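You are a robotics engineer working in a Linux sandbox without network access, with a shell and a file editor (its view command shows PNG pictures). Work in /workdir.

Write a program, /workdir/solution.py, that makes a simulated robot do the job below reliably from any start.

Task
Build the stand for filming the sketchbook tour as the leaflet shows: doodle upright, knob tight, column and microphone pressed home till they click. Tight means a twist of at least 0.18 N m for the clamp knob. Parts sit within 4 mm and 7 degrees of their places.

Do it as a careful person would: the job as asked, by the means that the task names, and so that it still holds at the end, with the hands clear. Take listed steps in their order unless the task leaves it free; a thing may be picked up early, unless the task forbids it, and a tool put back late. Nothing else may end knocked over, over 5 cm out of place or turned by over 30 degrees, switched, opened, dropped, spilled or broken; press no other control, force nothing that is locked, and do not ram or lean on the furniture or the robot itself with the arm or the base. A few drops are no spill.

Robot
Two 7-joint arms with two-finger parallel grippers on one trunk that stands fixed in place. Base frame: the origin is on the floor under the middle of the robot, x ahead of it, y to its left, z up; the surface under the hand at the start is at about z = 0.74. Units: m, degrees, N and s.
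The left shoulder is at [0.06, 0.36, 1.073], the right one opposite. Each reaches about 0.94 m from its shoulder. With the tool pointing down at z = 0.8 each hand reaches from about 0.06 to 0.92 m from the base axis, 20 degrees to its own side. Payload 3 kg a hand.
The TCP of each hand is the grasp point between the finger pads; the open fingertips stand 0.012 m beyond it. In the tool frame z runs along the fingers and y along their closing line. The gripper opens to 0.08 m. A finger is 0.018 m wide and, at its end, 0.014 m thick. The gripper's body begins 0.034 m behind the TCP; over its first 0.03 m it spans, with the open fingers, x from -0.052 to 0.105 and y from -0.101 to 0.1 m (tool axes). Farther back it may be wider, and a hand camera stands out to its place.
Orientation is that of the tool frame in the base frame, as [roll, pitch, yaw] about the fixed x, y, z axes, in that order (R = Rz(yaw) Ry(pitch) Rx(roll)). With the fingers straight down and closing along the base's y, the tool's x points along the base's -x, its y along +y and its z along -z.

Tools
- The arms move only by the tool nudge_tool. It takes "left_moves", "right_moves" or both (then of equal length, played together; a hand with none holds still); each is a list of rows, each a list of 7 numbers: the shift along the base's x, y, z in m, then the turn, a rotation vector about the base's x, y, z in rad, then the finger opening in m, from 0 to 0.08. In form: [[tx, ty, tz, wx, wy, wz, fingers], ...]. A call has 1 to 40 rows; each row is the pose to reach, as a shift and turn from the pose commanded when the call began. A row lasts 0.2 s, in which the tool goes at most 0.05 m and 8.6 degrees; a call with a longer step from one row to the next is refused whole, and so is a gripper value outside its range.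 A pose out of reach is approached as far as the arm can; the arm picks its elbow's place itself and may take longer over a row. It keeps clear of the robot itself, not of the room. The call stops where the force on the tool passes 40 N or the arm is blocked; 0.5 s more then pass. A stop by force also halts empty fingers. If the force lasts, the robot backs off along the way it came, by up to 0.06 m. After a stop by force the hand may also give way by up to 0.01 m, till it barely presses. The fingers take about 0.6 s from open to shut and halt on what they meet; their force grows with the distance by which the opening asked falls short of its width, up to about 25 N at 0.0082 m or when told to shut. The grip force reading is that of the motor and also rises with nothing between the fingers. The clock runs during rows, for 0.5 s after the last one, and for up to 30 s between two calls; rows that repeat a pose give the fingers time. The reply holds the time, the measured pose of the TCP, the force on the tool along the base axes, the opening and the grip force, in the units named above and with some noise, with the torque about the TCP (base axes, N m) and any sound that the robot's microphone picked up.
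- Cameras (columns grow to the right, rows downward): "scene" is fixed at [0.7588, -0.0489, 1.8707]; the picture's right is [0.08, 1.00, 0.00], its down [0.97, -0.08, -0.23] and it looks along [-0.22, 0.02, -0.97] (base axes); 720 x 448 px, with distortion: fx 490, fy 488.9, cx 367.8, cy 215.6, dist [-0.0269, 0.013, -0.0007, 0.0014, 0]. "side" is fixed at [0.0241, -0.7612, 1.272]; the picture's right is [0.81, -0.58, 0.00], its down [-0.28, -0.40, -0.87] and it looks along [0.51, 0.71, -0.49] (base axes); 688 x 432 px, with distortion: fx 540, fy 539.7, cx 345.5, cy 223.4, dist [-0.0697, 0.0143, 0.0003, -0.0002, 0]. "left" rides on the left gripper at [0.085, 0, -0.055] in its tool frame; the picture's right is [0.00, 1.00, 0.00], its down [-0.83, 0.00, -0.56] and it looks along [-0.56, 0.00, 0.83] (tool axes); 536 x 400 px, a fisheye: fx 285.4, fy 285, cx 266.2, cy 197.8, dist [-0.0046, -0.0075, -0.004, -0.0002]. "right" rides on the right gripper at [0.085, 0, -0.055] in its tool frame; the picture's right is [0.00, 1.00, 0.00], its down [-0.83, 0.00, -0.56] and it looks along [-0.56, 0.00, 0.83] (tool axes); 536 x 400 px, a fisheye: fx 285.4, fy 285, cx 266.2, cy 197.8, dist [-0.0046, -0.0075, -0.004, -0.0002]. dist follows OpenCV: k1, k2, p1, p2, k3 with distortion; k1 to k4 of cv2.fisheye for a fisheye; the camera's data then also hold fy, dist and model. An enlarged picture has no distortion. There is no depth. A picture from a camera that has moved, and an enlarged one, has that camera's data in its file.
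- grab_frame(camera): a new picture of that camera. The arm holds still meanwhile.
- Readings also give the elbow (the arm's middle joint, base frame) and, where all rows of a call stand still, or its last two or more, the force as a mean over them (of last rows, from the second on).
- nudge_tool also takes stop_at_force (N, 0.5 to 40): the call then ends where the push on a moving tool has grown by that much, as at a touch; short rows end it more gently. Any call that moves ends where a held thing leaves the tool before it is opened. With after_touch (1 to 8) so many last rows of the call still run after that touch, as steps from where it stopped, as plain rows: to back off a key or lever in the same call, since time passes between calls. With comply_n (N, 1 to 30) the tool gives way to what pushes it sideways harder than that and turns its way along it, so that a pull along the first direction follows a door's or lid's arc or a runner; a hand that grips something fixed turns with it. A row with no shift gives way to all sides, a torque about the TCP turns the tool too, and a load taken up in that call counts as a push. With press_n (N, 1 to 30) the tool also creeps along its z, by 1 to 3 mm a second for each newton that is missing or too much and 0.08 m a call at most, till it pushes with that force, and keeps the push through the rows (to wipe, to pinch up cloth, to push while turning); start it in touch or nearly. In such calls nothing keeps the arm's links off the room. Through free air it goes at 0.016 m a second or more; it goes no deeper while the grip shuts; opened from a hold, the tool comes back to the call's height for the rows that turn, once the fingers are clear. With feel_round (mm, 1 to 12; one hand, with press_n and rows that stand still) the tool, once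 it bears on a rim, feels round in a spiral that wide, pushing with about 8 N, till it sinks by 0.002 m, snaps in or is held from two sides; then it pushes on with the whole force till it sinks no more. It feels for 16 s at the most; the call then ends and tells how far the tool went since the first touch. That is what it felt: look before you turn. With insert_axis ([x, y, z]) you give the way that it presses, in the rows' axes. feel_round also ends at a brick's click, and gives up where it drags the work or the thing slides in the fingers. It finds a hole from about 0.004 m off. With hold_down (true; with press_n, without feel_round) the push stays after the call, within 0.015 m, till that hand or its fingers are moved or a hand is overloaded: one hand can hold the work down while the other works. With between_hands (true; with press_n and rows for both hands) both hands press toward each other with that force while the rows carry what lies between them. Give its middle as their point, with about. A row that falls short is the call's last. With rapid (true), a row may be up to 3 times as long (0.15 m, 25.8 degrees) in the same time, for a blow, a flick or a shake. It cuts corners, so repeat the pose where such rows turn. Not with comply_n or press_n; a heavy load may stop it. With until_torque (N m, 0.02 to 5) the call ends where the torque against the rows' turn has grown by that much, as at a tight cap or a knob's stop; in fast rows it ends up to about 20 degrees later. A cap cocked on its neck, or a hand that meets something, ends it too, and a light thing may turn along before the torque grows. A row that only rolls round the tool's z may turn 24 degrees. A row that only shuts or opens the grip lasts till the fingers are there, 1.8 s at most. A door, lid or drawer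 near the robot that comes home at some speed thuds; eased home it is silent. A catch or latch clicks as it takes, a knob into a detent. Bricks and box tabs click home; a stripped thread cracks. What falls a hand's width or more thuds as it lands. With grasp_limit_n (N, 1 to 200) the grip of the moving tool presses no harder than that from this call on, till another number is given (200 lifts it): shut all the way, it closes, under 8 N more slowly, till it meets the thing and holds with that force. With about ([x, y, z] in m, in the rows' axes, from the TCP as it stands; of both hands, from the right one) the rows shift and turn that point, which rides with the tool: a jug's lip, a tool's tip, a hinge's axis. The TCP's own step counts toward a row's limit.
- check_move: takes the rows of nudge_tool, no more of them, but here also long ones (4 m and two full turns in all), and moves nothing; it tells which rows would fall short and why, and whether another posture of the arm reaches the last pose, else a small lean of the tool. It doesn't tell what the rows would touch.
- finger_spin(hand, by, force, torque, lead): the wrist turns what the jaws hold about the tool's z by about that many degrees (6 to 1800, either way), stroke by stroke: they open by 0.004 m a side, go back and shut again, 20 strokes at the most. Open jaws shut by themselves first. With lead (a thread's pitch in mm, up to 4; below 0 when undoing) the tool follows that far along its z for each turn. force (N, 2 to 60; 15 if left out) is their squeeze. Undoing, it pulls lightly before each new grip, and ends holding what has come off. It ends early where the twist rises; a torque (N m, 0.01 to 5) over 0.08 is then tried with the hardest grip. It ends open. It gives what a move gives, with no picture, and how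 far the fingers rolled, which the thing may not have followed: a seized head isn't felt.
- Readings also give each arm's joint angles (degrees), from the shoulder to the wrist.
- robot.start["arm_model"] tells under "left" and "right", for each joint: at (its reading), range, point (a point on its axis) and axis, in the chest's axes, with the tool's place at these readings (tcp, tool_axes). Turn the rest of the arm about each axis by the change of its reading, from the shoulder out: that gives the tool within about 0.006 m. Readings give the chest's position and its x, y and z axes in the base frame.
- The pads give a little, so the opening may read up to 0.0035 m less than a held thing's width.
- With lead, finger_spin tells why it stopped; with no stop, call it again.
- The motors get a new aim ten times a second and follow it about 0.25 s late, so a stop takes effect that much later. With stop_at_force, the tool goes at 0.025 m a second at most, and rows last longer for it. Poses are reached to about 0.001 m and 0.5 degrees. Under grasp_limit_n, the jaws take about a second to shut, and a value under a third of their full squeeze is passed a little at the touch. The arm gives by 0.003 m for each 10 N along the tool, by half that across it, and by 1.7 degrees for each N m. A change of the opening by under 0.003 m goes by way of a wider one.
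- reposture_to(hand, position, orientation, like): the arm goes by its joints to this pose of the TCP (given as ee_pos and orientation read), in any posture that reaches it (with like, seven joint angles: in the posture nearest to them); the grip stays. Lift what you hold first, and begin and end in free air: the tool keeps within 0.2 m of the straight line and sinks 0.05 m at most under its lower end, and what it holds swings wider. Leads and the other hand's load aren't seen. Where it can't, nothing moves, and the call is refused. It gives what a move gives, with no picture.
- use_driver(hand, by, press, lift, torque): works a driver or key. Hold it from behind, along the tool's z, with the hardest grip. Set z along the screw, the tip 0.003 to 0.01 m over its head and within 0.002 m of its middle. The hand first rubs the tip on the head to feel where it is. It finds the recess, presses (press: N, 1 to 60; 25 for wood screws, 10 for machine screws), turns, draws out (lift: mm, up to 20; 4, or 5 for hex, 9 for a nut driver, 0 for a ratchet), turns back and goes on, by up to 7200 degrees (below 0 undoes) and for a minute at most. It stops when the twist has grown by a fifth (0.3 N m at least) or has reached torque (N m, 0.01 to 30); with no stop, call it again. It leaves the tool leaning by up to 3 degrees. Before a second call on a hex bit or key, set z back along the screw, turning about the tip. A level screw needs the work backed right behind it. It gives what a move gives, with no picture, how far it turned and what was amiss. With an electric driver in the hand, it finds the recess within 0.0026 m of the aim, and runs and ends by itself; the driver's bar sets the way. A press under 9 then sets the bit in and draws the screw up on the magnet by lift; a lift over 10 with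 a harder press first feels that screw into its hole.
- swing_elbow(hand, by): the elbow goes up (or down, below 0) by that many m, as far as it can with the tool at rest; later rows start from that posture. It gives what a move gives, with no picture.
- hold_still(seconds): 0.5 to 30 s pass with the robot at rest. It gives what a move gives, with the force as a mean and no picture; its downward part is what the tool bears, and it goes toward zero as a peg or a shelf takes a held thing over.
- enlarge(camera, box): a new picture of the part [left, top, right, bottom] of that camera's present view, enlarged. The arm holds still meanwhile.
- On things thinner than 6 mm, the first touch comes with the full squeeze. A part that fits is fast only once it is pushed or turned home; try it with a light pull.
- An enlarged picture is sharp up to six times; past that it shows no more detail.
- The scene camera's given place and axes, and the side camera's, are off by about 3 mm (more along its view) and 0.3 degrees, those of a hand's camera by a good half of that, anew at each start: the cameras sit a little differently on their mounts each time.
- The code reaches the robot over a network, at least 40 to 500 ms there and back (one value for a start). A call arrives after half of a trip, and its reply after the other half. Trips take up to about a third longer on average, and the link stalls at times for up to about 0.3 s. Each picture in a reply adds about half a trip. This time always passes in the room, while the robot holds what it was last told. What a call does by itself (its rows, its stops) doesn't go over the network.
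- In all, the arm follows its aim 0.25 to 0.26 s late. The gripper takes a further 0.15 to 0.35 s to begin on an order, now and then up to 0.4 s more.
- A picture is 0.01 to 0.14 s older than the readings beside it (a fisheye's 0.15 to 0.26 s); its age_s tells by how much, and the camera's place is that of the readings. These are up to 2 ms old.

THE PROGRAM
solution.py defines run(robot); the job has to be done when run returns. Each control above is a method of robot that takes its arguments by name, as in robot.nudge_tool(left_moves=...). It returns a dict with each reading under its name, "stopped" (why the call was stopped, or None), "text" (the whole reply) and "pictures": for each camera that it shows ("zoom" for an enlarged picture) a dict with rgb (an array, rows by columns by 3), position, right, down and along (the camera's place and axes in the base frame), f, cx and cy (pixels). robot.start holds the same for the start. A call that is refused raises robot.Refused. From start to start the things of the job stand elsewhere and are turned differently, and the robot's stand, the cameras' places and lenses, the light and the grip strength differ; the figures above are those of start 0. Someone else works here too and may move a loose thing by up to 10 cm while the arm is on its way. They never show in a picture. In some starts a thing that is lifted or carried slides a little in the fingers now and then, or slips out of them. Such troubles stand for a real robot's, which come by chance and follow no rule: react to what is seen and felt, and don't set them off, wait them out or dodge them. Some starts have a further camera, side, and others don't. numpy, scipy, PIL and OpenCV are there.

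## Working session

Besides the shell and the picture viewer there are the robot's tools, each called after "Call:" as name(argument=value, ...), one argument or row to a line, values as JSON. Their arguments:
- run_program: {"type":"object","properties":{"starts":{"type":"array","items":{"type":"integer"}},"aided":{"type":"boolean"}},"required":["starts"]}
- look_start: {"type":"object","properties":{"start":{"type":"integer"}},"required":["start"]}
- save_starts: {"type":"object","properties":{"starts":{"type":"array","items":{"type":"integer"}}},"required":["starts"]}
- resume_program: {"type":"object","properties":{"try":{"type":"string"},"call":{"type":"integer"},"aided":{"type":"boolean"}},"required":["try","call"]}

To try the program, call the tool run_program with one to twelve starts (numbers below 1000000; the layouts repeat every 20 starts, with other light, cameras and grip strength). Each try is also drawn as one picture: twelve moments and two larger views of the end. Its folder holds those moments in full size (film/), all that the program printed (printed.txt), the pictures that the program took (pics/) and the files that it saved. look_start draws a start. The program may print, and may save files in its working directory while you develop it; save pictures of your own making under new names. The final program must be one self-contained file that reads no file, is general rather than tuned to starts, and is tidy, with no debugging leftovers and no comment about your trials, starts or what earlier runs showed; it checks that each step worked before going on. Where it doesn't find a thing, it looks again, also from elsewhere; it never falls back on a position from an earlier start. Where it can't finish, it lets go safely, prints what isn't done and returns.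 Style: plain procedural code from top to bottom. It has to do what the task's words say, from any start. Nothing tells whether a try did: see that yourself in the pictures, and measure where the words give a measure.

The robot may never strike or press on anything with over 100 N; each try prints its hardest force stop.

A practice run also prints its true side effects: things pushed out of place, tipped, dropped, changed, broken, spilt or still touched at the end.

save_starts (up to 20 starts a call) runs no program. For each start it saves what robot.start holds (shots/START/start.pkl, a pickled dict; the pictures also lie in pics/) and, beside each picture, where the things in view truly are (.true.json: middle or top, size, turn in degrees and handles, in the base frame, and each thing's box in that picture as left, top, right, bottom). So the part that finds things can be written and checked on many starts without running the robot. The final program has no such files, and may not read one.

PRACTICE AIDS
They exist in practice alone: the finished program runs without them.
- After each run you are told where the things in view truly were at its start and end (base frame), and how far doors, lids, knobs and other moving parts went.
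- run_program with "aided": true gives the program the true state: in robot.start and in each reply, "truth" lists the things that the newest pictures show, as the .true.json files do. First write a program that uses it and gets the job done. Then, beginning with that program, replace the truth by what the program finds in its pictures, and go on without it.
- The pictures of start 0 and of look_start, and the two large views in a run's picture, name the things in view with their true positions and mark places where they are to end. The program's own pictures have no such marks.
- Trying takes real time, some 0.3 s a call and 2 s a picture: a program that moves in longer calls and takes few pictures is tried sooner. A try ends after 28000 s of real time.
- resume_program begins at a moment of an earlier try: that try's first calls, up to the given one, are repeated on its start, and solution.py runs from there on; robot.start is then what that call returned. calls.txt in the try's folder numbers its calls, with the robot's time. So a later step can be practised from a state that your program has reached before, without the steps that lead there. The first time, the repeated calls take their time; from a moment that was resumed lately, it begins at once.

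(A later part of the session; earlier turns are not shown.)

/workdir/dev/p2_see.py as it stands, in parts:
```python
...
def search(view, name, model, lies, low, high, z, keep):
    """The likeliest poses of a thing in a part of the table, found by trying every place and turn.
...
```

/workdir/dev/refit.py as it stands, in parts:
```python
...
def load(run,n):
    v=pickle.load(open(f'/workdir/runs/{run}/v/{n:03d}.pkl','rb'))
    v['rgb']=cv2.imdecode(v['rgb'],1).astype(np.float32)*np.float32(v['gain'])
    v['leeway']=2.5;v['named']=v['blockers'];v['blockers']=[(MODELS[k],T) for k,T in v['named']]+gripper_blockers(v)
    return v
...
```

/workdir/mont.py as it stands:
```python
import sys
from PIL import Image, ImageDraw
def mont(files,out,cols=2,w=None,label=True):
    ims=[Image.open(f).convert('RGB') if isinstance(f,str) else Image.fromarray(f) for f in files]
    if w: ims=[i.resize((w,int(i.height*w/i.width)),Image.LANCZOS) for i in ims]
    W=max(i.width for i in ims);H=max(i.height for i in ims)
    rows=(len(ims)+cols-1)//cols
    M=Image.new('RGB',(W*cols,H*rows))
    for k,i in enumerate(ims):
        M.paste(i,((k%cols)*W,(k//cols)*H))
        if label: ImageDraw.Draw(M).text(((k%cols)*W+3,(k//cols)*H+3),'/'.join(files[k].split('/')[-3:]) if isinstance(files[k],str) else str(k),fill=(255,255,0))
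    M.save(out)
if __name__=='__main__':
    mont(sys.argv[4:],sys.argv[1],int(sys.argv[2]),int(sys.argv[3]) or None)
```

```bash
cd /workdir && awk '$2>525 && $2<600' runs/033_start111/calls.txt | tr '\n' ';'; echo; ls runs/033_start111/pics | wc -l; ls runs/033_start111/pics | tr '\n' ' ' | cut -c1-3000; ls runs/033_start111/film
```

```text
258 525.3 s nudge_tool;259 527.0 s nudge_tool;260 529.9 s nudge_tool;261 530.0 s enlarge;262 531.0 s check_move;263 537.9 s nudge_tool;264 538.1 s enlarge;265 538.9 s check_move;266 540.6 s nudge_tool;267 540.8 s enlarge;268 543.1 s nudge_tool;269 545.5 s nudge_tool;270 548.9 s nudge_tool;271 549.2 s enlarge;272 550.8 s nudge_tool;273 551.0 s enlarge;274 553.6 s nudge_tool;275 554.0 s check_move;276 557.5 s nudge_tool;277 559.2 s nudge_tool;278 559.4 s check_move;279 562.5 s nudge_tool;280 562.8 s enlarge;281 563.0 s enlarge;282 563.3 s enlarge;283 563.6 s enlarge;284 563.9 s enlarge;285 564.3 s enlarge;286 564.6 s enlarge;287 564.9 s enlarge;288 565.2 s enlarge;289 567.8 s check_move;290 571.3 s nudge_tool;291 571.5 s enlarge;292 578.8 s check_move;293 582.3 s nudge_tool;294 582.5 s enlarge;295 583.1 s check_move;296 587.8 s nudge_tool;297 588.0 s enlarge;298 588.5 s check_move;299 591.9 s nudge_tool;300 592.1 s enlarge;
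400
000_left.json 000_left.png 000_right.json 000_right.png 000_scene.json 000_scene.png 000_side.json 000_side.png 008_zoom.json 008_zoom.png 009_zoom.json 009_zoom.png 010_zoom.json 010_zoom.png 012_zoom.json 012_zoom.png 013_zoom.json 013_zoom.png 014_zoom.json 014_zoom.png 015_zoom.json 015_zoom.png 016_zoom.json 016_zoom.png 017_zoom.json 017_zoom.png 022_zoom.json 022_zoom.png 025_zoom.json 025_zoom.png 029_zoom.json 029_zoom.png 032_zoom.json 032_zoom.png 044_zoom.json 044_zoom.png 048_zoom.json 048_zoom.png 052_zoom.json 052_zoom.png 055_zoom.json 055_zoom.png 065_zoom.json 065_zoom.png 069_zoom.json 069_zoom.png 075_zoom.json 075_zoom.png 079_zoom.json 079_zoom.png 086_zoom.json 086_zoom.png 088_zoom.json 088_zoom.png 093_zoom.json 093_zoom.png 094_zoom.json 094_zoom.png 100_zoom.json 100_zoom.png 106_zoom.json 106_zoom.png 109_zoom.json 109_zoom.png 114_zoom.json 114_zoom.png 116_zoom.json 116_zoom.png 123_zoom.json 123_zoom.png 124_zoom.json 124_zoom.png 125_zoom.json 125_zoom.png 126_zoom.json 126_zoom.png 127_zoom.json 127_zoom.png 128_zoom.json 128_zoom.png 129_zoom.json 129_zoom.png 130_zoom.json 130_zoom.png 131_zoom.json 131_zoom.png 135_zoom.json 135_zoom.png 138_zoom.json 138_zoom.png 142_zoom.json 142_zoom.png 145_zoom.json 145_zoom.png 152_zoom.json 152_zoom.png 154_zoom.json 154_zoom.png 158_zoom.json 158_zoom.png 159_zoom.json 159_zoom.png 166_zoom.json 166_zoom.png 170_zoom.json 170_zoom.png 174_zoom.json 174_zoom.png 179_zoom.json 179_zoom.png 181_zoom.json 181_zoom.png 186_zoom.json 186_zoom.png 187_zoom.json 187_zoom.png 194_zoom.json 194_zoom.png 198_zoom.json 198_zoom.png 201_zoom.json 201_zoom.png 205_zoom.json 205_zoom.png 207_zoom.json 207_zoom.png 212_zoom.json 212_zoom.png 220_zoom.json 220_zoom.png 223_zoom.json 223_zoom.png 226_zoom.json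 226_zoom.png 229_zoom.json 229_zoom.png 234_zoom.json 234_zoom.png 236_zoom.json 236_zoom.png 240_zoom.json 240_zoom.png 241_zoom.json 241_zoom.png 250_zoom.json 250_zoom.png 253_zoom.json 253_zoom.png 259_zoom.json 259_zoom.png 261_zoom.json 261_zoom.png 266_zoom.json 266_zoom.png 267_zoom.json 267_zoom.png 272_zoom.json 272_zoom.png 276_zoom.json 276_zoom.png 279_zoom.json 279_zoom.png 285_zoom.json 285_zoom.png 287_zoom.json 287_zoom.png 291_zoom.json 291_zoom.png 292_zoom.json 292_zoom.png 298_zoom.json 298_zoom.png 301_zoom.json 301_zoom.png 304_zoom.json 304_zoom.png 309_zoom.json 309_zoom.png 311_zoom.json 311_zoom.png 318_zoom.json 318_zoom.png 319_zoom.json 319_zoom.png 320_zoom.json 320_zoom.png 321_zoom.json 321_zoom.png 322_zoom.json 322_zoom.png 323_zoom.json 323_zoom.png 324_zoom.json 324_zoom.png 325_zoom.json 325_zoom.png 326_zoom.json 326_zoom.png 329_zoom.json 329_zoom.png 333_zoom.json 333_zoom.png 336_zoom.json 336_zoom.png 339_zoom.json 339_zoom.png 342_zoom.json 342_zoom.png 346_zoom.json 346_zoom.png 349_zoom.json 349_zoom.png 352_zoom.json 352_zoom.png 355_zoom.json 355_zoom.png 358_zoom.json 358_zoom.png 362_zoom.json 362_zoom.png 365_zoom.json 365_zoom.png
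00_0s.png
01_40s.png
02_70s.png
03_139s.png
04_204s.png
05_305s.png
06_393s.png
07_545s.png
08_755s.png
09_993s.png
10_1101s.png
11_1277s.png
```

```bash
cd /workdir && python3 - <<'E'
import json,glob,numpy as np
for f in sorted(glob.glob('runs/033_start111/pics/*_zoom.json')):
    n=int(f.split('/')[-1][:3])
    if 285<=n<=345:
        d=json.load(open(f)); print(n,np.round(d['position'],3),np.round(d['along'],2))
E
cd runs/033_start111/pics; python3 ../../../mont.py /tmp/m.png 4 380 298_zoom.png 301_zoom.png 304_zoom.png 309_zoom.png 311_zoom.png 329_zoom.png 333_zoom.png 336_zoom.png
```

```text
285 [0.6   0.204 0.838] [-0.32  0.01 -0.95]
287 [0.6   0.205 0.838] [-0.32  0.01 -0.95]
291 [ 0.709 -0.101  1.043] [-0.32  0.   -0.95]
292 [ 0.709 -0.101  1.043] [-0.32  0.   -0.95]
298 [ 0.697 -0.1    0.979] [-0.31 -0.   -0.95]
301 [ 0.483 -0.536  0.934] [ 0.54  0.18 -0.82]
304 [ 0.512 -0.606  0.901] [ 0.54  0.17 -0.82]
309 [ 0.511 -0.607  0.826] [ 0.54  0.16 -0.83]
311 [ 0.511 -0.607  0.826] [ 0.54  0.16 -0.83]
318 [ 0.349 -0.398  1.813] [ 0.16  0.16 -0.97]
319 [ 0.349 -0.398  1.813] [ 0.16  0.16 -0.97]
320 [ 0.349 -0.398  1.813] [ 0.16  0.16 -0.97]
321 [ 0.349 -0.398  1.813] [ 0.16  0.16 -0.97]
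322 [ 0.349 -0.398  1.813] [ 0.16  0.16 -0.97]
323 [ 0.349 -0.398  1.813] [ 0.16  0.16 -0.97]
324 [ 0.349 -0.398  1.813] [ 0.16  0.16 -0.97]
325 [ 0.349 -0.398  1.813] [ 0.16  0.16 -0.97]
326 [ 0.349 -0.398  1.813] [ 0.16  0.16 -0.97]
329 [ 0.586 -0.451  0.943] [ 0.16 -0.01 -0.99]
333 [ 0.563 -0.55   0.912] [ 0.28  0.49 -0.83]
336 [ 0.561 -0.356  0.912] [ 0.28 -0.48 -0.83]
339 [ 0.526 -0.44   0.944] [ 0.17 -0.   -0.99]
342 [ 0.505 -0.538  0.912] [ 0.28  0.48 -0.83]
```

View /tmp/m.png

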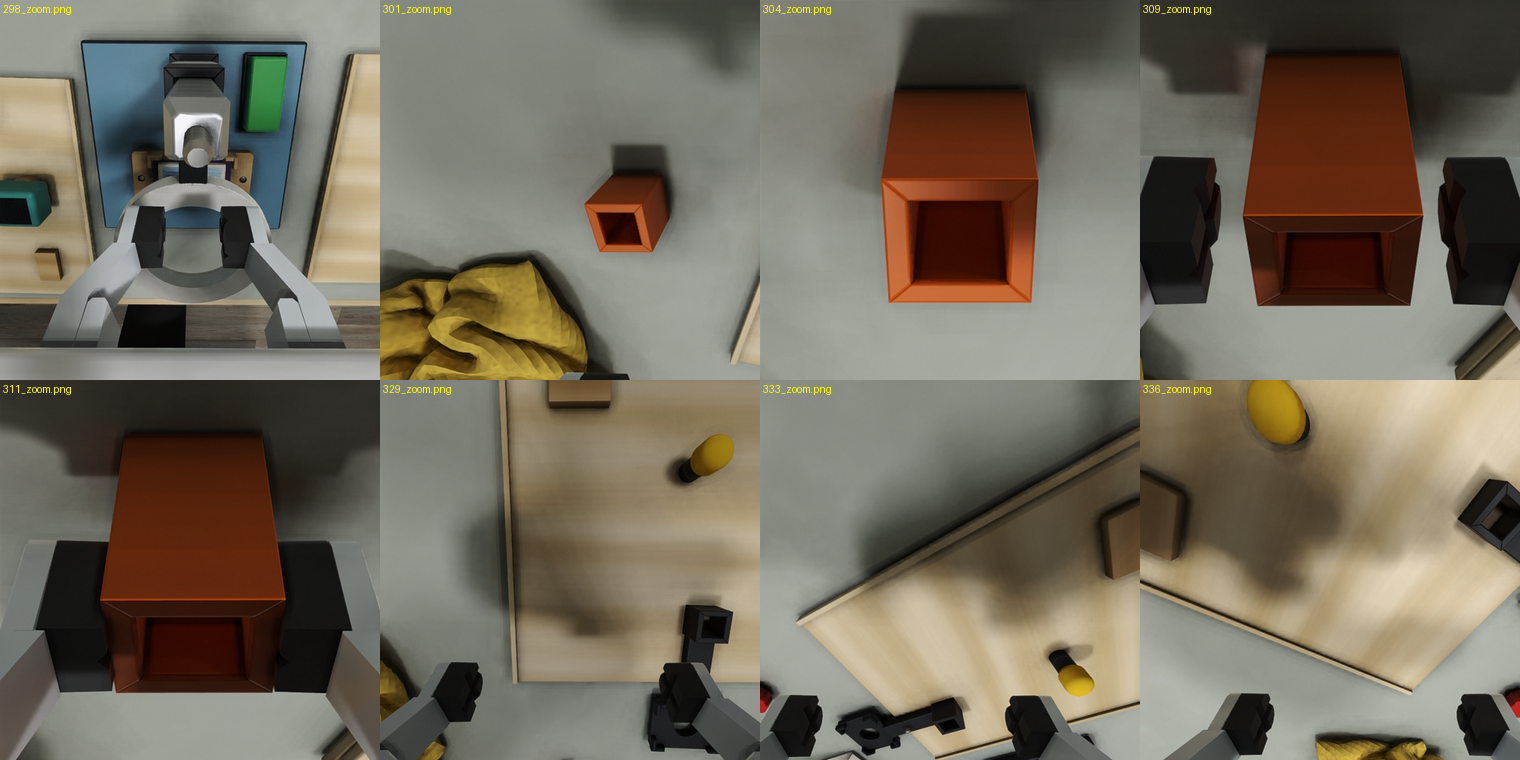

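Call:
run_program(
  starts=[116,117],
  aided=false,
)

```text
start 116: the program ran to its end; ended at 868 s after 382 calls; force stops 0; side effects: none; picture: runs/034_start116/film.png
truly, at the start (base frame, m): long spacer middle [0.797, -0.25, 0.77], turned -19.0 degrees; ring light middle [0.573, 0.283, 0.757], turned -90.0 degrees; short spacer middle [0.503, -0.064, 0.758], turned -131.0 degrees; camera arm middle [0.616, -0.318, 0.757], turned 167.0 degrees; small camera middle [0.655, 0.171, 0.765], turned 158.0 degrees; battery pack middle [0.462, 0.059, 0.75], turned -69.0 degrees; book rest middle [0.899, -0.336, 0.75], turned 30.0 degrees; open doodle book middle [0.51, -0.395, 0.758], turned -90.0 degrees; square column middle [0.72, 0.232, 0.763], turned -120.0 degrees; clamp knob middle [0.628, -0.5, 0.749], turned 49.0 degrees; microphone middle [0.674, -0.182, 0.761], turned 65.0 degrees; stand parts board middle [0.61, 0.225, 0.749], turned -90.0 degrees; stand parts board middle [0.61, -0.325, 0.747], turned -90.0 degrees; filming stand base middle [0.66, -0.05, 0.762], turned -90.0 degrees; filming stand leaflet middle [0.933, 0.028, 0.873], turned -80.0 degrees
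truly, at the end (base frame, m): long spacer middle [0.73, -0.05, 0.818], turned 0.0 degrees; ring light middle [0.662, -0.049, 0.859], turned -91.0 degrees; short spacer middle [0.73, -0.05, 0.887], turned -91.0 degrees; camera arm middle [0.675, -0.05, 0.916], turned -91.0 degrees; small camera middle [0.631, -0.05, 0.917], turned -90.0 degrees; battery pack middle [0.716, -0.112, 0.766], turned -90.0 degrees; book rest middle [0.63, -0.05, 0.766], turned 90.0 degrees; open doodle book middle [0.63, -0.049, 0.776], turned -90.0 degrees; square column middle [0.73, -0.05, 0.847], turned -90.0 degrees; clamp knob middle [0.73, -0.05, 0.936], turned 47.0 degrees; microphone middle [0.683, -0.05, 0.936], turned 60.0 degrees
The stand is built.

start 117: the program ran to its end; ended at 1241 s after 472 calls; force stops 0; side effects: none; picture: runs/034_start117/film.png
truly, at the start (base frame, m): long spacer middle [0.428, 0.194, 0.77], turned 120.0 degrees; ring light middle [0.457, 0.459, 0.757], turned -74.0 degrees; short spacer middle [0.633, -0.278, 0.763], turned 164.0 degrees; camera arm middle [0.655, -0.149, 0.757], turned -180.0 degrees; small camera middle [0.435, 0.097, 0.758], turned -160.0 degrees; battery pack middle [0.732, 0.343, 0.75], turned 146.0 degrees; book rest middle [0.549, -0.397, 0.75], turned -141.0 degrees; open doodle book middle [0.46, -0.245, 0.758], turned -90.0 degrees; square column middle [0.67, 0.382, 0.763], turned -97.0 degrees; clamp knob middle [0.55, -0.062, 0.755], turned -7.0 degrees; microphone middle [0.586, -0.136, 0.767], turned -88.0 degrees; stand parts board middle [0.56, -0.175, 0.747], turned -90.0 degrees; filming stand base middle [0.61, 0.1, 0.762], turned -90.0 degrees; stand parts board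 middle [0.56, 0.375, 0.749], turned -90.0 degrees; filming stand leaflet middle [0.833, 0.021, 0.873], turned -93.0 degrees; yellow t-shirt middle [0.761, -0.478, 0.777], its own corners (two of the hem, then the upper outer ends) [[0.68, -0.434, 0.742], [0.848, -0.409, 0.752], [0.826, -0.464, 0.741], [0.726, -0.479, 0.741]], the middle of its top edge [0.848, -0.539, 0.746], 19% lying open
truly, at the end (base frame, m): long spacer middle [0.68, 0.1, 0.818], turned -180.0 degrees; ring light middle [0.611, 0.1, 0.859], turned -90.0 degrees; short spacer middle [0.68, 0.1, 0.888], turned -180.0 degrees; camera arm middle [0.625, 0.1, 0.916], turned -90.0 degrees; small camera middle [0.58, 0.1, 0.917], turned -90.0 degrees; battery pack middle [0.666, 0.038, 0.766], turned -90.0 degrees; book rest middle [0.581, 0.101, 0.766], turned -90.0 degrees; open doodle book middle [0.581, 0.101, 0.776], turned -90.0 degrees; square column middle [0.68, 0.1, 0.847], turned -90.0 degrees; clamp knob middle [0.68, 0.1, 0.936], turned -60.0 degrees; microphone middle [0.632, 0.1, 0.936], turned -60.0 degrees
Setback: the rest is no longer between the fingers
Setback: the knob does not come tight
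The stand is built.
```

```bash
cd /workdir; cat dev/dbg.py; cat dev/t_state.py; grep -B3 -A2 "slipped" runs/027_start7*/log.txt | cut -c1-260 | head -40
```

```text
# ---- development hooks (not part of the final program)
import pickle, time, traceback, os
np.set_printoptions(suppress=True, precision=2, linewidth=200)
cv2.setNumThreads(1)
_LOG = {}
def log(*a):
    if 'f' not in _LOG: _LOG['f'] = open('log.txt', 'a')
    print(*a, file=_LOG['f'], flush=True)
_call, _best_fit, _plan_move, _run, _hand_view = call, best_fit, plan_move, run, hand_view
_NAMES = {'base':'filming stand base','battery':'battery pack','rest':'book rest','book':'open doodle book','column':'square column','long spacer':'long spacer','ring light':'ring light','short spacer':'short spacer','arm':'camera arm','knob':'clamp knob','microphone':'microphone','camera':'small camera'}
def call(job, control, **a):
    _LOG['job'] = job
    r = _call(job, control, **a)
    _LOG['n'] = _LOG.get('n', 0) + 1
    if 'truth' in r: _LOG.setdefault('truth', {}).update({t['name']: t for t in r['truth']})
    if control not in ('enlarge', 'check_move'):
        h = a.get('hand') or ('left' if 'left_moves' in a else 'right')
        extra = {k: v for k, v in a.items() if 'moves' not in k and k not in ('hand',)}
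        odd = {k: v for k, v in r.items() if not k.startswith(('left_', 'right_', 'chest', 'left j', 'right j')) and k not in ('text', 'time', 'pictures', 'truth') and v}
        log('  #%d t%.1f' % (_LOG['n'], r.get('time', 0)), control[:5], h[0], len(a.get(h + '_moves', [])), extra or '', (unfold(h, tool(job, h)) * [1e3, 1e3, 1e3, 1, 1, 1]).round(1), 'F', r[h + '_wrist_force'], 'o', r[h + '_opening'], 'q', np.round(r[h + '_joint angles']).astype(int), str(odd).replace('the force on the tool changed by as much as was asked; the commanded pose now lies', 'touch') if odd else '')
    elif control == 'check_move' and 'fall short' in r['text']: log('  check:', r['text'][:200])
    return r
def _overlay(view, items, r=10):
    im = np.ascontiguousarray((255 * np.clip(view['rgb'] / 255, 0, 1) ** 0.8).astype(np.uint8))
    for model, T in items:
        idx, out = visible_edges(view, model, T)
        for p, o in zip(project(view, carry(T, model['points'][idx])), out): cv2.circle(im, (int(p[0] * 16), int(p[1] * 16)), r, (255, 0, 255) if o else (0, 255, 255), -1, cv2.LINE_AA, 4)
    return im[..., ::-1]
def hand_view(job, hand, points):
    v = _hand_view(job, hand, points); v['n'] = _LOG['n']; v['tool'] = tool(job, hand); v['opening'] = job.readings[hand + '_opening']
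    names = {id(m): k for k, m in MODELS.items()}
    os.makedirs('v', exist_ok=True)
    pickle.dump(dict(v, rgb=cv2.imencode('.jpg', np.clip(v['rgb'] / job.gain[hand], 0, 255).round().astype(np.uint8), [1, 97])[1], gain=job.gain[hand], slopes={}, blockers=[(names[id(m)], T) for m, T in v['blockers'] if id(m) in names]), open('v/%03d.pkl' % v['n'], 'wb'))
    return v
def best_fit(views, name, starts, spread, *a, **k):
    t = time.process_time(); score, T = _best_fit(views, name, starts, spread, *a, **k)
    who = traceback.extract_stack()[-2].name; m = MODELS[name]['middle']; tr = _LOG.get('truth', {}).get(_NAMES.get(name))
    ax = k.get('axes', a[1] if len(a) > 1 else np.eye(3))
    log('fit', who, name, 'v', [v.get('n') for v in views], 'x%d' % len(starts), 'score %.2f' % score, 'moved', ax.T @ (carry(T, m) - carry(starts[0], m)) / MM, ax.T @ np.degrees(turn_between(starts[0], T)), 'err', ((carry(T, m) - tr['centre']) / MM).round(1) if tr else '', '%.1fs' % (time.process_time() - t))
    if who != 'refresh_neighbours' and 'n' in views[-1]:
        cv2.imwrite('v/%03d_%s_%s.jpg' % (views[-1]['n'], who, name.replace(' ', '')), _overlay(views[-1], [(MODELS[name], T)]))
        pickle.dump(dict(name=name, views=[v['n'] for v in views], starts=starts, T=T, score=score, who=who, spread=spread, axes=ax), open('v/%03d_%s_%s.fit' % (views[-1]['n'], who, name.replace(' ', '')), 'wb'))
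    return score, T
def plan_move(job, name, *a, **k):
    t = time.process_time(); p = _plan_move(job, name, *a, **k)
    log('plan', name, p and (p.hand, 'stand' if p.onto_stand else 'ASIDE', 'cost %.1f' % p.cost, 'tcp', (inverse(p.grip)[:3, 3] / MM).round(1), 'pick', unfold(p.hand, p.pick)[3:].round(), 'place', unfold(p.hand, p.goal @ inverse(p.grip))[3:].round(), 'fall', p.fall / MM), '%.1fs' % (time.process_time() - t))
    return p
def _save(job, tag):
    pickle.dump(({k: v for k, v in vars(job).items() if k not in ('robot', 'readings')}, {k: dict(p, rgb=np.zeros(p['rgb'].shape[:2] + (0,))) for k, p in job.robot.start['pictures'].items()}, _LOG['n'], {k: v for k, v in job.readings.items() if k not in ('pictures', 'truth', 'arm_model')}), open('state_%03d_%s.pkl' % (_LOG['n'], tag.replace(' ', '')), 'wb'))
_fit_part, _put_in_place, _begin, _height_over, _scene_view, _sightings = fit_part, put_in_place, begin, height_over, scene_view, sightings
def fit_part(job, name):
    if job.held and RESUME: put_in_place(job); return
    _save(job, name); log('=====', name, 'at call', _LOG['n'], 'cpu %.0f' % time.process_time())
    return _fit_part(job, name)
def put_in_place(job):
    _save(job, 'held' + job.held.name)
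    return _put_in_place(job)
_note_fitted = note_fitted
def note_fitted(job, name):
    r = _note_fitted(job, name)
    tr = _LOG.get('truth')
    if tr:
        t = lambda n: tr[_NAMES[n]]
        B = pose(np.array(t('base')['centre']) - MODELS['base']['middle'] * UP, (0, 0, t('base').get('yaw', t('base').get('turn', 0)) + 90)); W = {'base': B}
        for n in job.fitted[1:]: W[n] = W[SEATS[n][0]] @ pose(np.array(SEATS[n][1]) * MM)
        if len(job.fitted) == 2: log('truth', t('base'))
        log('TRUE', 'base', t('base')['centre'], t('base').get('yaw'), '; '.join('%s %s %s' % (n[:4], ((t(n)['centre'] - middle_of(n, W[n])) / MM).round(1), t(n).get('yaw')) for n in job.fitted[1:] if len(job.fitted) == 12 or n in job.fitted[-1:] + ['column']))
    return r
def height_over(job, goal):
    h = _height_over(job, goal); D = inverse(goal) @ tool(job, job.held.hand) @ job.held.grip
    if _LOG.get('h') != _LOG['n']: log('   over', (D[:3, 3] / MM).round(1), np.degrees(turn_between(np.eye(4), D)).round(1))
    _LOG['h'] = _LOG['n']
    return h
def scene_view(job):
    v = _scene_view(job); os.makedirs('v', exist_ok=True)
    cv2.imwrite('v/%03d_scene.jpg' % _LOG['n'], np.clip(v['rgb'], 0, 255).astype(np.uint8)[..., ::-1], [1, 92])
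    pickle.dump(dict(v, rgb=None, blockers=[]), open('v/%03d_scene.pkl' % _LOG['n'], 'wb'))
    return v
def sightings(view, name, *a, **k):
    t = time.process_time(); r = _sightings(view, name, *a, **k)
    log('sight', name, view.get('n', 'scene'), [('%.2f' % s, middle_of(name, T).round(3).tolist(), round(float(T[2, 2]), 1)) for s, T in r[:2]], '%.1fs' % (time.process_time() - t))
    return r
class Cap(BaseException): pass
def _init(self, *a):
    Exception.__init__(self, *a); log('SETBACK', *a)
    _LOG.setdefault('sb', []).append(a[0])
    if 'job' in _LOG: _save(_LOG['job'], 'setback')
    if _LOG['sb'][-9:].count(a[0]) >= (6 if 'slipped' in a[0] else 4) or _LOG.get('n', 0) > 1300: raise Cap()
Setback.__init__ = _init
RESUME = None
def begin(job):
    if RESUME:
        state, pictures, _LOG['n'] = pickle.load(open(RESUME, 'rb'))[:3]; _LOG['job'] = job
        vars(job).update(state); job.robot.start['pictures'] = pictures
        for arm in job.arms.values():
            if 'limits' in arm: arm['easy'] = arm.pop('limits'); arm['range'] = np.radians([[-164,164],[-99,99],[-164,164],[6,174],[-164,164],[-33,179],[-209,119]]).T
        return
    _begin(job)
    log('survey', {k: (T[:3, 3] / MM).round(1).tolist() for k, T in job.mount.items()}, job.gain, 'cpu %.0f' % time.process_time())
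_read_arm = read_arm
def read_arm(start, hand):
    return None if RESUME else _read_arm(start, hand)
def run(robot):
    _LOG.clear()
    try: _run(robot)
    except Cap: print('CAPPED'); log('CAPPED')
    except Exception:
        log(traceback.format_exc()); print(traceback.format_exc()[-600:])
    log('cpu %.0f' % time.process_time())
exec(open('/workdir/dev/refit.py').read())
for f in ('p3_robot','p4_find','p5_plan','p6_job'): exec(open(f'/workdir/dev/{f}.py').read())
def set_tool(job,hand,T,opening=None):
    job.readings[hand+'_ee_pos']=T[:3,3].copy();job.readings[hand+'_orientation']=Rotation.from_matrix(T[:3,:3]).as_euler('xyz',degrees=True)
    job.readings[hand+'_opening']=opening if opening is not None else 0.08
def load_state(path):
    st=pickle.load(open(path if path.startswith('/') else '/workdir/runs/'+path,'rb'))
    job=SimpleNamespace(**st[0]);job.readings=st[3] if len(st)>3 else {}
    for arm in job.arms.values():
        if 'limits' in arm: arm['easy']=arm.pop('limits');arm['range']=np.radians([[-164,164],[-99,99],[-164,164],[6,174],[-164,164],[-33,179],[-209,119]]).T
    return job
def six(v): return tool_pose(np.array(v[:3])*MM,v[3],v[4:6])
def why(job,name,goals,top=4):
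    start=job.where[name];exact,rough=surroundings(job,name,[start]);own=carry(start,MODELS[name]['shell'])
    at_place=surroundings(job,name,goals);costs,holds,widths=grips(name)
    ends=np.array([T for g in goals for T in equals(name,g)]);picks,places=np.array(equals(name,start))@holds[:,None],ends@holds[:,None]
    for hand in HANDS:
        pc,qc=strain(job,hand,picks),strain(job,hand,places);tot=costs+pc.min(1)+qc.min(1)
        for k in np.argsort(tot)[:top]:
            i,j=pc[k].argmin(),qc[k].argmin();o=min(WIDE,widths[k]+.008);B=gripper_boxes(o)
            g=lambda T,P,t:float(round(box_gap(T,*B,P,job.table if t else -9)/MM,1))
            print(hand,k,round(tot[k],1),holds[k][:3,3]/MM,'pick',unfold(hand,picks[k,i]),[g(picks[k,i],P,t) for P,t in ((exact,True),(own,False),(rough,False))],arm_fits(job,hand,picks[k,i],rough),'place',unfold(hand,places[k,j]),[g(places[k,j],P,True) for P in at_place],arm_fits(job,hand,places[k,j],at_place[1]))
def last_state(run,tag='setback',k=-1): return load_state(sorted(glob.glob(f'/workdir/runs/{run}/state_*_{tag}.pkl'),key=lambda f:int(f.split('/')[-1].split('_')[1]))[k])
runs/027_start77/log.txt-fit measure_grip rest v [90] x1 score 0.65 moved [ 0.15 -0.13 -0.2 ] [ 0.31 -0.25 -0.  ] err [ 0.4  0.3 -1.1] 0.1s
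runs/027_start77/log.txt-  #91 t181.0 nudge r 9 {'stop_at_force': 12, 'comply_n': 30} [ 549.2 -397.3  783.5   38.9    0.1    0.3] F [0.2, -0.1, -0.7] o 0.0574 q [ 10  25 -12 137  15  20 -54] 
runs/027_start77/log.txt-  #93 t183.4 nudge r 23  [ 555.2 -292.   830.3   50.1   -0.1    0.1] F [-0.4, 1.6, -0.2] o 0.0002 q [ 19  18 -10 137   7  26 -48] {'stopped': 'stopped in row 7 (right hand): the held thing left the tool; the commanded pose is now the m
runs/027_start77/log.txt:SETBACK the rest slipped out of the fingers
runs/027_start77/log.txt-  #94 t184.9 nudge r 3  [ 554.8 -294.2  829.9   50.    -0.     0.1] F [1.1, 0.0, -0.9] o 0.008 q [ 19  18 -10 137   7  26 -48] 
runs/027_start77/log.txt-  #96 t188.8 nudge r 15  [ 269.8 -621.2 1100.3  -30.     0.1   -0. ] F [-0.3, -0.1, 0.5] o 0.008 q [-22 -45 -25 150 -18  72  -4] 
```

```bash
cd /workdir; cmp solution.py /tmp/solution_033.py; grep -n -B8 -A8 finger_spin runs/034_start117/calls.txt | cut -d: -f2- | sed 's/^[0-9]*-//' | tr '\n' ';'; echo; for r in runs/033_start1* runs/034_start1* runs/028*; do echo $r $(grep -c finger_spin $r/calls.txt) $(awk '/finger_spin/{printf "%.0f ", $2-p} {p=$2}' $r/calls.txt); done
```

```text
349 721.9 s enlarge;350 725.0 s nudge_tool;351 725.8 s check_move;352 731.2 s nudge_tool;353 731.5 s enlarge;354 735.3 s enlarge;355 737.3 s nudge_tool;356 739.0 s nudge_tool;357 808.6 s finger_spin;358 877.6 s finger_spin;359 914.5 s finger_spin;360 977.9 s finger_spin;361 979.5 s nudge_tool;362 982.6 s nudge_tool;363 983.0 s check_move;364 987.6 s nudge_tool;365 990.0 s reposture_to;366 990.4 s enlarge;367 990.8 s enlarge;368 991.2 s enlarge;-;386 1018.0 s enlarge;387 1023.5 s nudge_tool;388 1025.7 s nudge_tool;389 1029.3 s nudge_tool;390 1029.6 s enlarge;391 1032.4 s nudge_tool;392 1032.7 s enlarge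;393 1034.7 s nudge_tool;394 1089.1 s finger_spin;395 1090.6 s nudge_tool;396 1093.6 s nudge_tool;397 1093.9 s check_move;398 1099.5 s nudge_tool;399 1101.9 s nudge_tool;400 1103.4 s reposture_to;401 1103.9 s check_move;402 1107.2 s nudge_tool;
runs/033_start108 3 66 64 38
runs/033_start109 3 65 65 36
runs/033_start110 3 71 68 38
runs/033_start111 0
runs/033_start112 3 66 64 37
runs/033_start113 3 66 65 27
runs/033_start114 3 66 65 39
runs/033_start115 3 66 64 38
runs/034_start116 3 66 65 38
runs/034_start117 5 70 69 37 63 54
runs/028_start100 3 67 68 40
runs/028_start101 3 67 66 36
runs/028_start102 3 69 67 43
runs/028_start103 3 66 65 37
runs/028_start104 3 67 65 38
runs/028_start105 3 67 67 39
runs/028_start106 3 66 64 38
runs/028_start107 0
```

View /workdir/runs/034_start117/film.png

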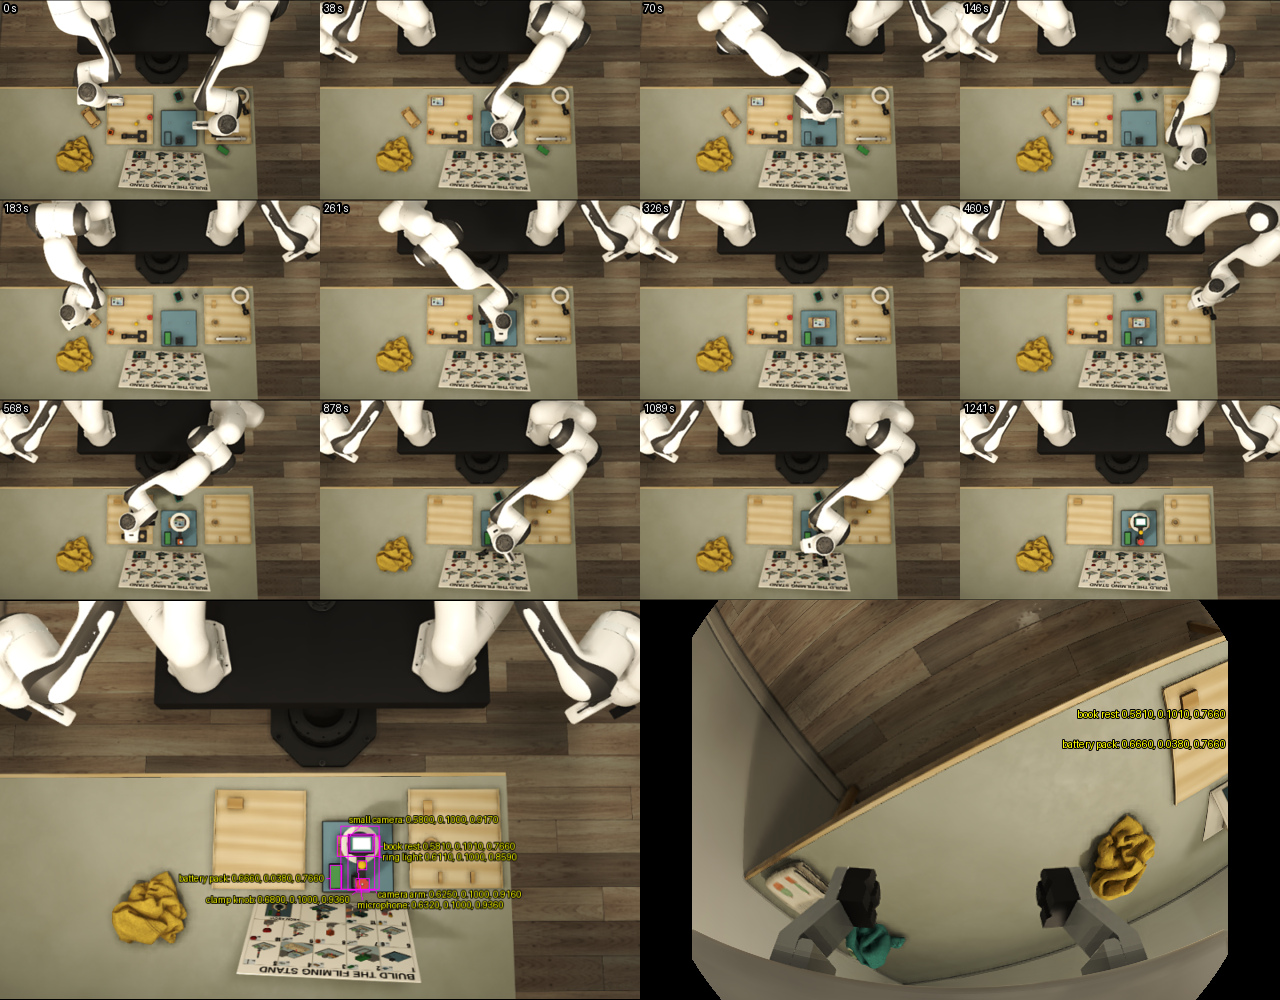

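```bash
cd /workdir && for f in runs/02[3-7]*/log.txt runs/029*/log.txt runs/03[0-2]*/log.txt; do python3 - $f <<'E'
import sys,re
L=open(sys.argv[1]).read().split('\n')
out=[]
for i,l in enumerate(L):
    if ' finge ' in l:
        if not out:
            for j in range(i-1,0,-1):
                if 'over' in L[j][:8]: out.append('start '+L[j].split(']')[0].split()[-1]); break
        p=re.search(r"\[([-\d. ]+)\] F",l).group(1).split()
        o=re.search(r" o ([\d.]+)",l).group(1)
        out.append('z%s lean %.0f o%s'%(p[2],(float(p[4])**2+float(p[5])**2)**.5,o))
        if 'over' in L[i+1][:8]: out.append('END '+L[i+1].strip()[5:])
if out: print(sys.argv[1][5:17],' | '.join(out))
E
done 2>&1 | cut -c1-230 | tail -45
```

```text
025_start61/ start 7.5 | z945.6 lean 0 o0.0452 | z943.2 lean 1 o0.0452 | z942.3 lean 1 o0.0452 | END [0.3 0.5 1.1] [ -0.   -0.8 -24. ]
025_start62/ start 6.2 | z946.5 lean 0 o0.0482 | z945.8 lean 0 o0.0479 | z945.4 lean 1 o0.0479 | END [0.  0.8 3.8] [ -0.1  -0.9 -10.4]
025_start63/ start 7.4 | z944.9 lean 1 o0.0461 | z942.3 lean 1 o0.0454 | z942.1 lean 1 o0.0454 | END [ 0.1 -0.   0.6] [-0.8  0.7 25.8]
025_start64/ start 6.9 | z945.6 lean 1 o0.0483 | z943.4 lean 1 o0.0481 | z943.3 lean 1 o0.0473 | END [0.4 0.3 1.8] [  0.3  -0.4 -19.5]
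025_start65/ start 7.1 | z945.1 lean 1 o0.0456 | z942.7 lean 1 o0.0456 | z941.6 lean 1 o0.0456 | END [-0.1  0.2  0.4] [ -1.2   0.7 -12. ]
025_start67/ start 7.2 | z946. lean 1 o0.0486 | z944.1 lean 1 o0.0455 | z943.3 lean 1 o0.0455 | END [-0.6 -0.3  2.4] [ -0.2  -0.7 -14.2]
025_start68/ start 7. | z947. lean 1 o0.0481 | z945.2 lean 1 o0.0479 | z944.4 lean 0 o0.0485 | END [0.5 0.8 2.3] [-0.1  0.4  2.6]
026_start59/ start 6.9 | z946. lean 0 o0.0453 | z943.3 lean 1 o0.0453 | z942.4 lean 1 o0.0453 | END [-0.1 -0.5  0.4] [-1.  -0.2 -3.1]
026_start68/ start 6.7 | z945.3 lean 0 o0.0486 | z942.8 lean 1 o0.0486 | z942.4 lean 0 o0.0482 | END [-0.6 -0.5  1.1] [-0.1 -0.3  4.6]
026_start69/ start 8.2 | z945.3 lean 1 o0.0483 | z942.4 lean 1 o0.0488 | z942.5 lean 0 o0.0473 | END [ 0.  -1.   1.8] [-1.   0.1 49.5]
026_start71/ start 7.5 | z946.6 lean 1 o0.0483 | z944.3 lean 0 o0.048 | z943.5 lean 0 o0.0482 | END [-0.6 -0.2  1.5] [-0.2  0.4 -1.3]
026_start73/ start 7.3 | z945.6 lean 0 o0.0485 | z943. lean 1 o0.0451 | z942.6 lean 0 o0.0453 | END [ 0.3 -1.9  1.5] [  0.2   0.5 -37.3]
026_start74/ start 6.8 | z945. lean 1 o0.0485 | z942.7 lean 2 o0.0485 | z942.3 lean 1 o0.0483 | END [ 0.1 -0.2  0.5] [  0.6  -0.4 -29.9]
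026_start75/ start 7.6 | z946.7 lean 1 o0.0454 | z944.4 lean 1 o0.0454 | z944.2 lean 1 o0.0454 | END [-0.2 -1.4  2.9] [ 0.3 -0.9 25.4]
027_start72/ start 6.8 | z945.7 lean 1 o0.0461 | z943.9 lean 0 o0.0454 | z943. lean 1 o0.0454 | END [0.2 0.9 1.2] [ 0.5 -0.2 -9.1]
027_start76/ start 6.8 | z945.2 lean 0 o0.0474 | z943.5 lean 1 o0.0471 | z943.7 lean 1 o0.0451 | END [-1.  -0.7  2.3] [-0.3  0.5 -4.8]
027_start77/ start 6.8 | z946.5 lean 1 o0.0452 | z944.4 lean 1 o0.0452 | z944.6 lean 1 o0.0452 | END [-0.2  1.8  1.8] [ 0.4 -0.3 19.8]
027_start78/ start 7. | z946.2 lean 1 o0.0484 | z943.4 lean 1 o0.0486 | z942.1 lean 1 o0.0474 | END [0.2 0.1 0.9] [  0.6  -0.4 -25.6]
027_start79/ start 7. | z945.6 lean 0 o0.0454 | z943. lean 1 o0.0454 | z942.4 lean 1 o0.0455 | END [ 0.2 -0.   1.3] [ 0.2 -0.5 36.3]
027_start80/ start 6.6 | z945.3 lean 1 o0.0464 | z942.8 lean 1 o0.0456 | z942.5 lean 1 o0.0456 | END [-0.5  0.4  1.1] [ 1.  -0.7 24.7]
027_start81/ start 6.7 | z945.1 lean 1 o0.0453 | z942.9 lean 1 o0.0454 | z942.5 lean 1 o0.0453 | END [ 0.3 -0.2  1.7] [-0.7  0.1 19.1]
027_start82/ start 6.9 | z945.2 lean 0 o0.0472 | z943. lean 1 o0.0453 | z942.4 lean 1 o0.0453 | END [0.  0.1 1. ] [ 0.7  0.3 -8.1]
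029_start107 start 6.7 | z945.3 lean 1 o0.0479 | z942. lean 0 o0.0471 | z941.7 lean 1 o0.0452 | END [0.1 0.7 0.2] [ 0.5 -0.6 17. ]
029_start85/ start 7.1 | z945.4 lean 1 o0.0453 | z943. lean 1 o0.0453 | z942.3 lean 1 o0.0453 | END [0.1 0.3 1. ] [-1.   0.9  6.1]
030_start84/ start 7.6 | z946.8 lean 0 o0.0471 | z944.4 lean 1 o0.0457 | z943.3 lean 1 o0.0457 | END [0.2 0.3 1.9] [-1.   0.9 -4.6]
031_start86/ start 6.5 | z945.3 lean 1 o0.0453 | z943.3 lean 1 o0.0453 | z942.6 lean 1 o0.0453 | END [-0.4 -0.1  1. ] [ 0.9 -0.8 36.7]
032_start88/ start 7.4 | z945.2 lean 1 o0.0483 | z942.4 lean 0 o0.0482 | z941.6 lean 1 o0.0484 | END [-0.3  0.7  0.9] [-0.7  0.2 -4.7]
```

```bash
cd /workdir && python3 - <<'E'
import glob,re,numpy as np
for f in sorted(glob.glob('runs/*/log.txt')):
    L=open(f).read().split('\n')
    for i,l in enumerate(L):
        if l.startswith('SETBACK') and 'slipped' in l:
            name=l[12:].split(' slipped')[0]
            calls=[x for x in L[:i] if x.startswith('  #')]
            def P(x): return np.array([float(v) for v in re.search(r"\[([-\d. ]+)\] F",x).group(1).split()])
            # the last shut
            k=max(j for j in range(i) if L[j].startswith('fit measure_grip '+name) or L[j].startswith('fit pick_up '+name)) if any(x.startswith('fit pick_up '+name) for x in L[:i]) else None
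            if k is None: continue
            k=max(j for j in range(i) if L[j].startswith('fit pick_up '+name))
            pick=P([x for x in L[:k] if x.startswith('  #')][-1]); stop=P(calls[-1])
            land=None
            for x in L[i:]:
                if x.startswith('fit pick_up '+name):
                    land=P([y for y in L[:L.index(x)] if y.startswith('  #')][-1]); break
            print(f[5:17],name[:8].ljust(8),'pick',pick[:3].round(),'stop',stop[:3].round(),'rise %3.0f'%(stop[2]-pick[2]),'across %3.0f'%np.linalg.norm(stop[:2]-pick[:2]),'landed', None if land is None else '%.0f away'%np.linalg.norm(land[:2]-stop[:2]))
E
```

```text
015_start21/ long spa pick [ 671. -439.  804.] stop [ 670. -439.  842.] rise  39 across   0 landed 6 away
015_start21/ ring lig pick [501. 228. 764.] stop [ 538.   96. 1009.] rise 245 across 137 landed 120 away
015_start21/ short sp pick [ 667. -528.  774.] stop [ 661. -452. 1023.] rise 249 across  76 landed 75 away
015_start21/ short sp pick [ 668. -526.  774.] stop [ 666. -524. 1022.] rise 248 across   3 landed 3 away
015_start21/ arm      pick [ 679. -336.  756.] stop [ 641. -275. 1008.] rise 252 across  72 landed 28 away
015_start25/ rest     pick [ 552. -225.  765.] stop [567. -92. 851.] rise  86 across 134 landed 10 away
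015_start25/ arm      pick [ 697. -331.  764.] stop [ 697. -330.  800.] rise  37 across   1 landed 1 away
016_start23/ long spa pick [811.  65. 792.] stop [ 499. -180.  847.] rise  55 across 397 landed 45 away
016_start25/ arm      pick [ 708. -336.  761.] stop [ 708. -336.  805.] rise  44 across   0 landed 9 away
016_start27/ ring lig pick [564. 230. 763.] stop [564. 230. 791.] rise  29 across   0 landed 1 away
017_start28/ long spa pick [ 344. -385.  802.] stop [ 412. -256. 1051.] rise 249 across 146 landed 155 away
017_start32/ ring lig pick [530. 391. 763.] stop [529. 391. 789.] rise  26 across   1 landed 3 away
017_start33/ ring lig pick [497. 383. 760.] stop [497. 383. 793.] rise  32 across   1 landed 4 away
017_start34/ long spa pick [ 344. -351.  801.] stop [ 450. -237. 1054.] rise 252 across 155 landed None
017_start39/ long spa pick [346. -87. 801.] stop [346. -87. 847.] rise  46 across   1 landed 1 away
018_start38/ battery  pick [428. 340. 770.] stop [667.  38. 810.] rise  40 across 384 landed 84 away
018_start38/ book     pick [ 460. -246.  762.] stop [566.  63. 838.] rise  76 across 327 landed 140 away
018_start38/ long spa pick [751. -84. 801.] stop [751. -84. 831.] rise  30 across   0 landed 77 away
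022_start58/ ring lig pick [522. 405. 761.] stop [566. 235. 829.] rise  68 across 176 landed 108 away
025_start62/ short sp pick [ 783. -100.  769.] stop [ 766.  -53. 1020.] rise 251 across  50 landed 46 away
025_start63/ camera   pick [501. 164. 772.] stop [480. 220. 972.] rise 200 across  60 landed 38 away
025_start64/ rest     pick [ 439. -476.  754.] stop [530.  -1. 828.] rise  75 across 483 landed 90 away
025_start64/ ring lig pick [508. 314. 764.] stop [548. 155. 817.] rise  53 across 164 landed 112 away
025_start67/ battery  pick [459.  62. 768.] stop [548. -94. 838.] rise  70 across 180 landed 125 away
025_start67/ battery  pick [457.  -8. 767.] stop [479. -70. 864.] rise  97 across  66 landed 74 away
025_start68/ rest     pick [ 382. -174.  760.] stop [423. -83. 831.] rise  72 across  99 landed 96 away
026_start59/ arm      pick [ 650. -428.  758.] stop [ 644. -411. 1005.] rise 247 across  19 landed 20 away
026_start69/ battery  pick [477. 173. 770.] stop [ 715. -110.  838.] rise  68 across 370 landed 61 away
027_start77/ rest     pick [ 549. -398.  754.] stop [ 555. -292.  830.] rise  77 across 106 landed 105 away
027_start80/ camera   pick [449.  62. 772.] stop [449. 128. 992.] rise 220 across  66 landed 74 away
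027_start82/ camera   pick [608. 275. 778.] stop [608. 275. 808.] rise  30 across   0 landed 2 away
029_start85/ short sp pick [ 576. -392.  771.] stop [ 613. -238. 1022.] rise 251 across 159 landed 79 away
030_start86/ rest     pick [ 482. -264.  759.] stop [530. -50. 792.] rise  33 across 220 landed None
```

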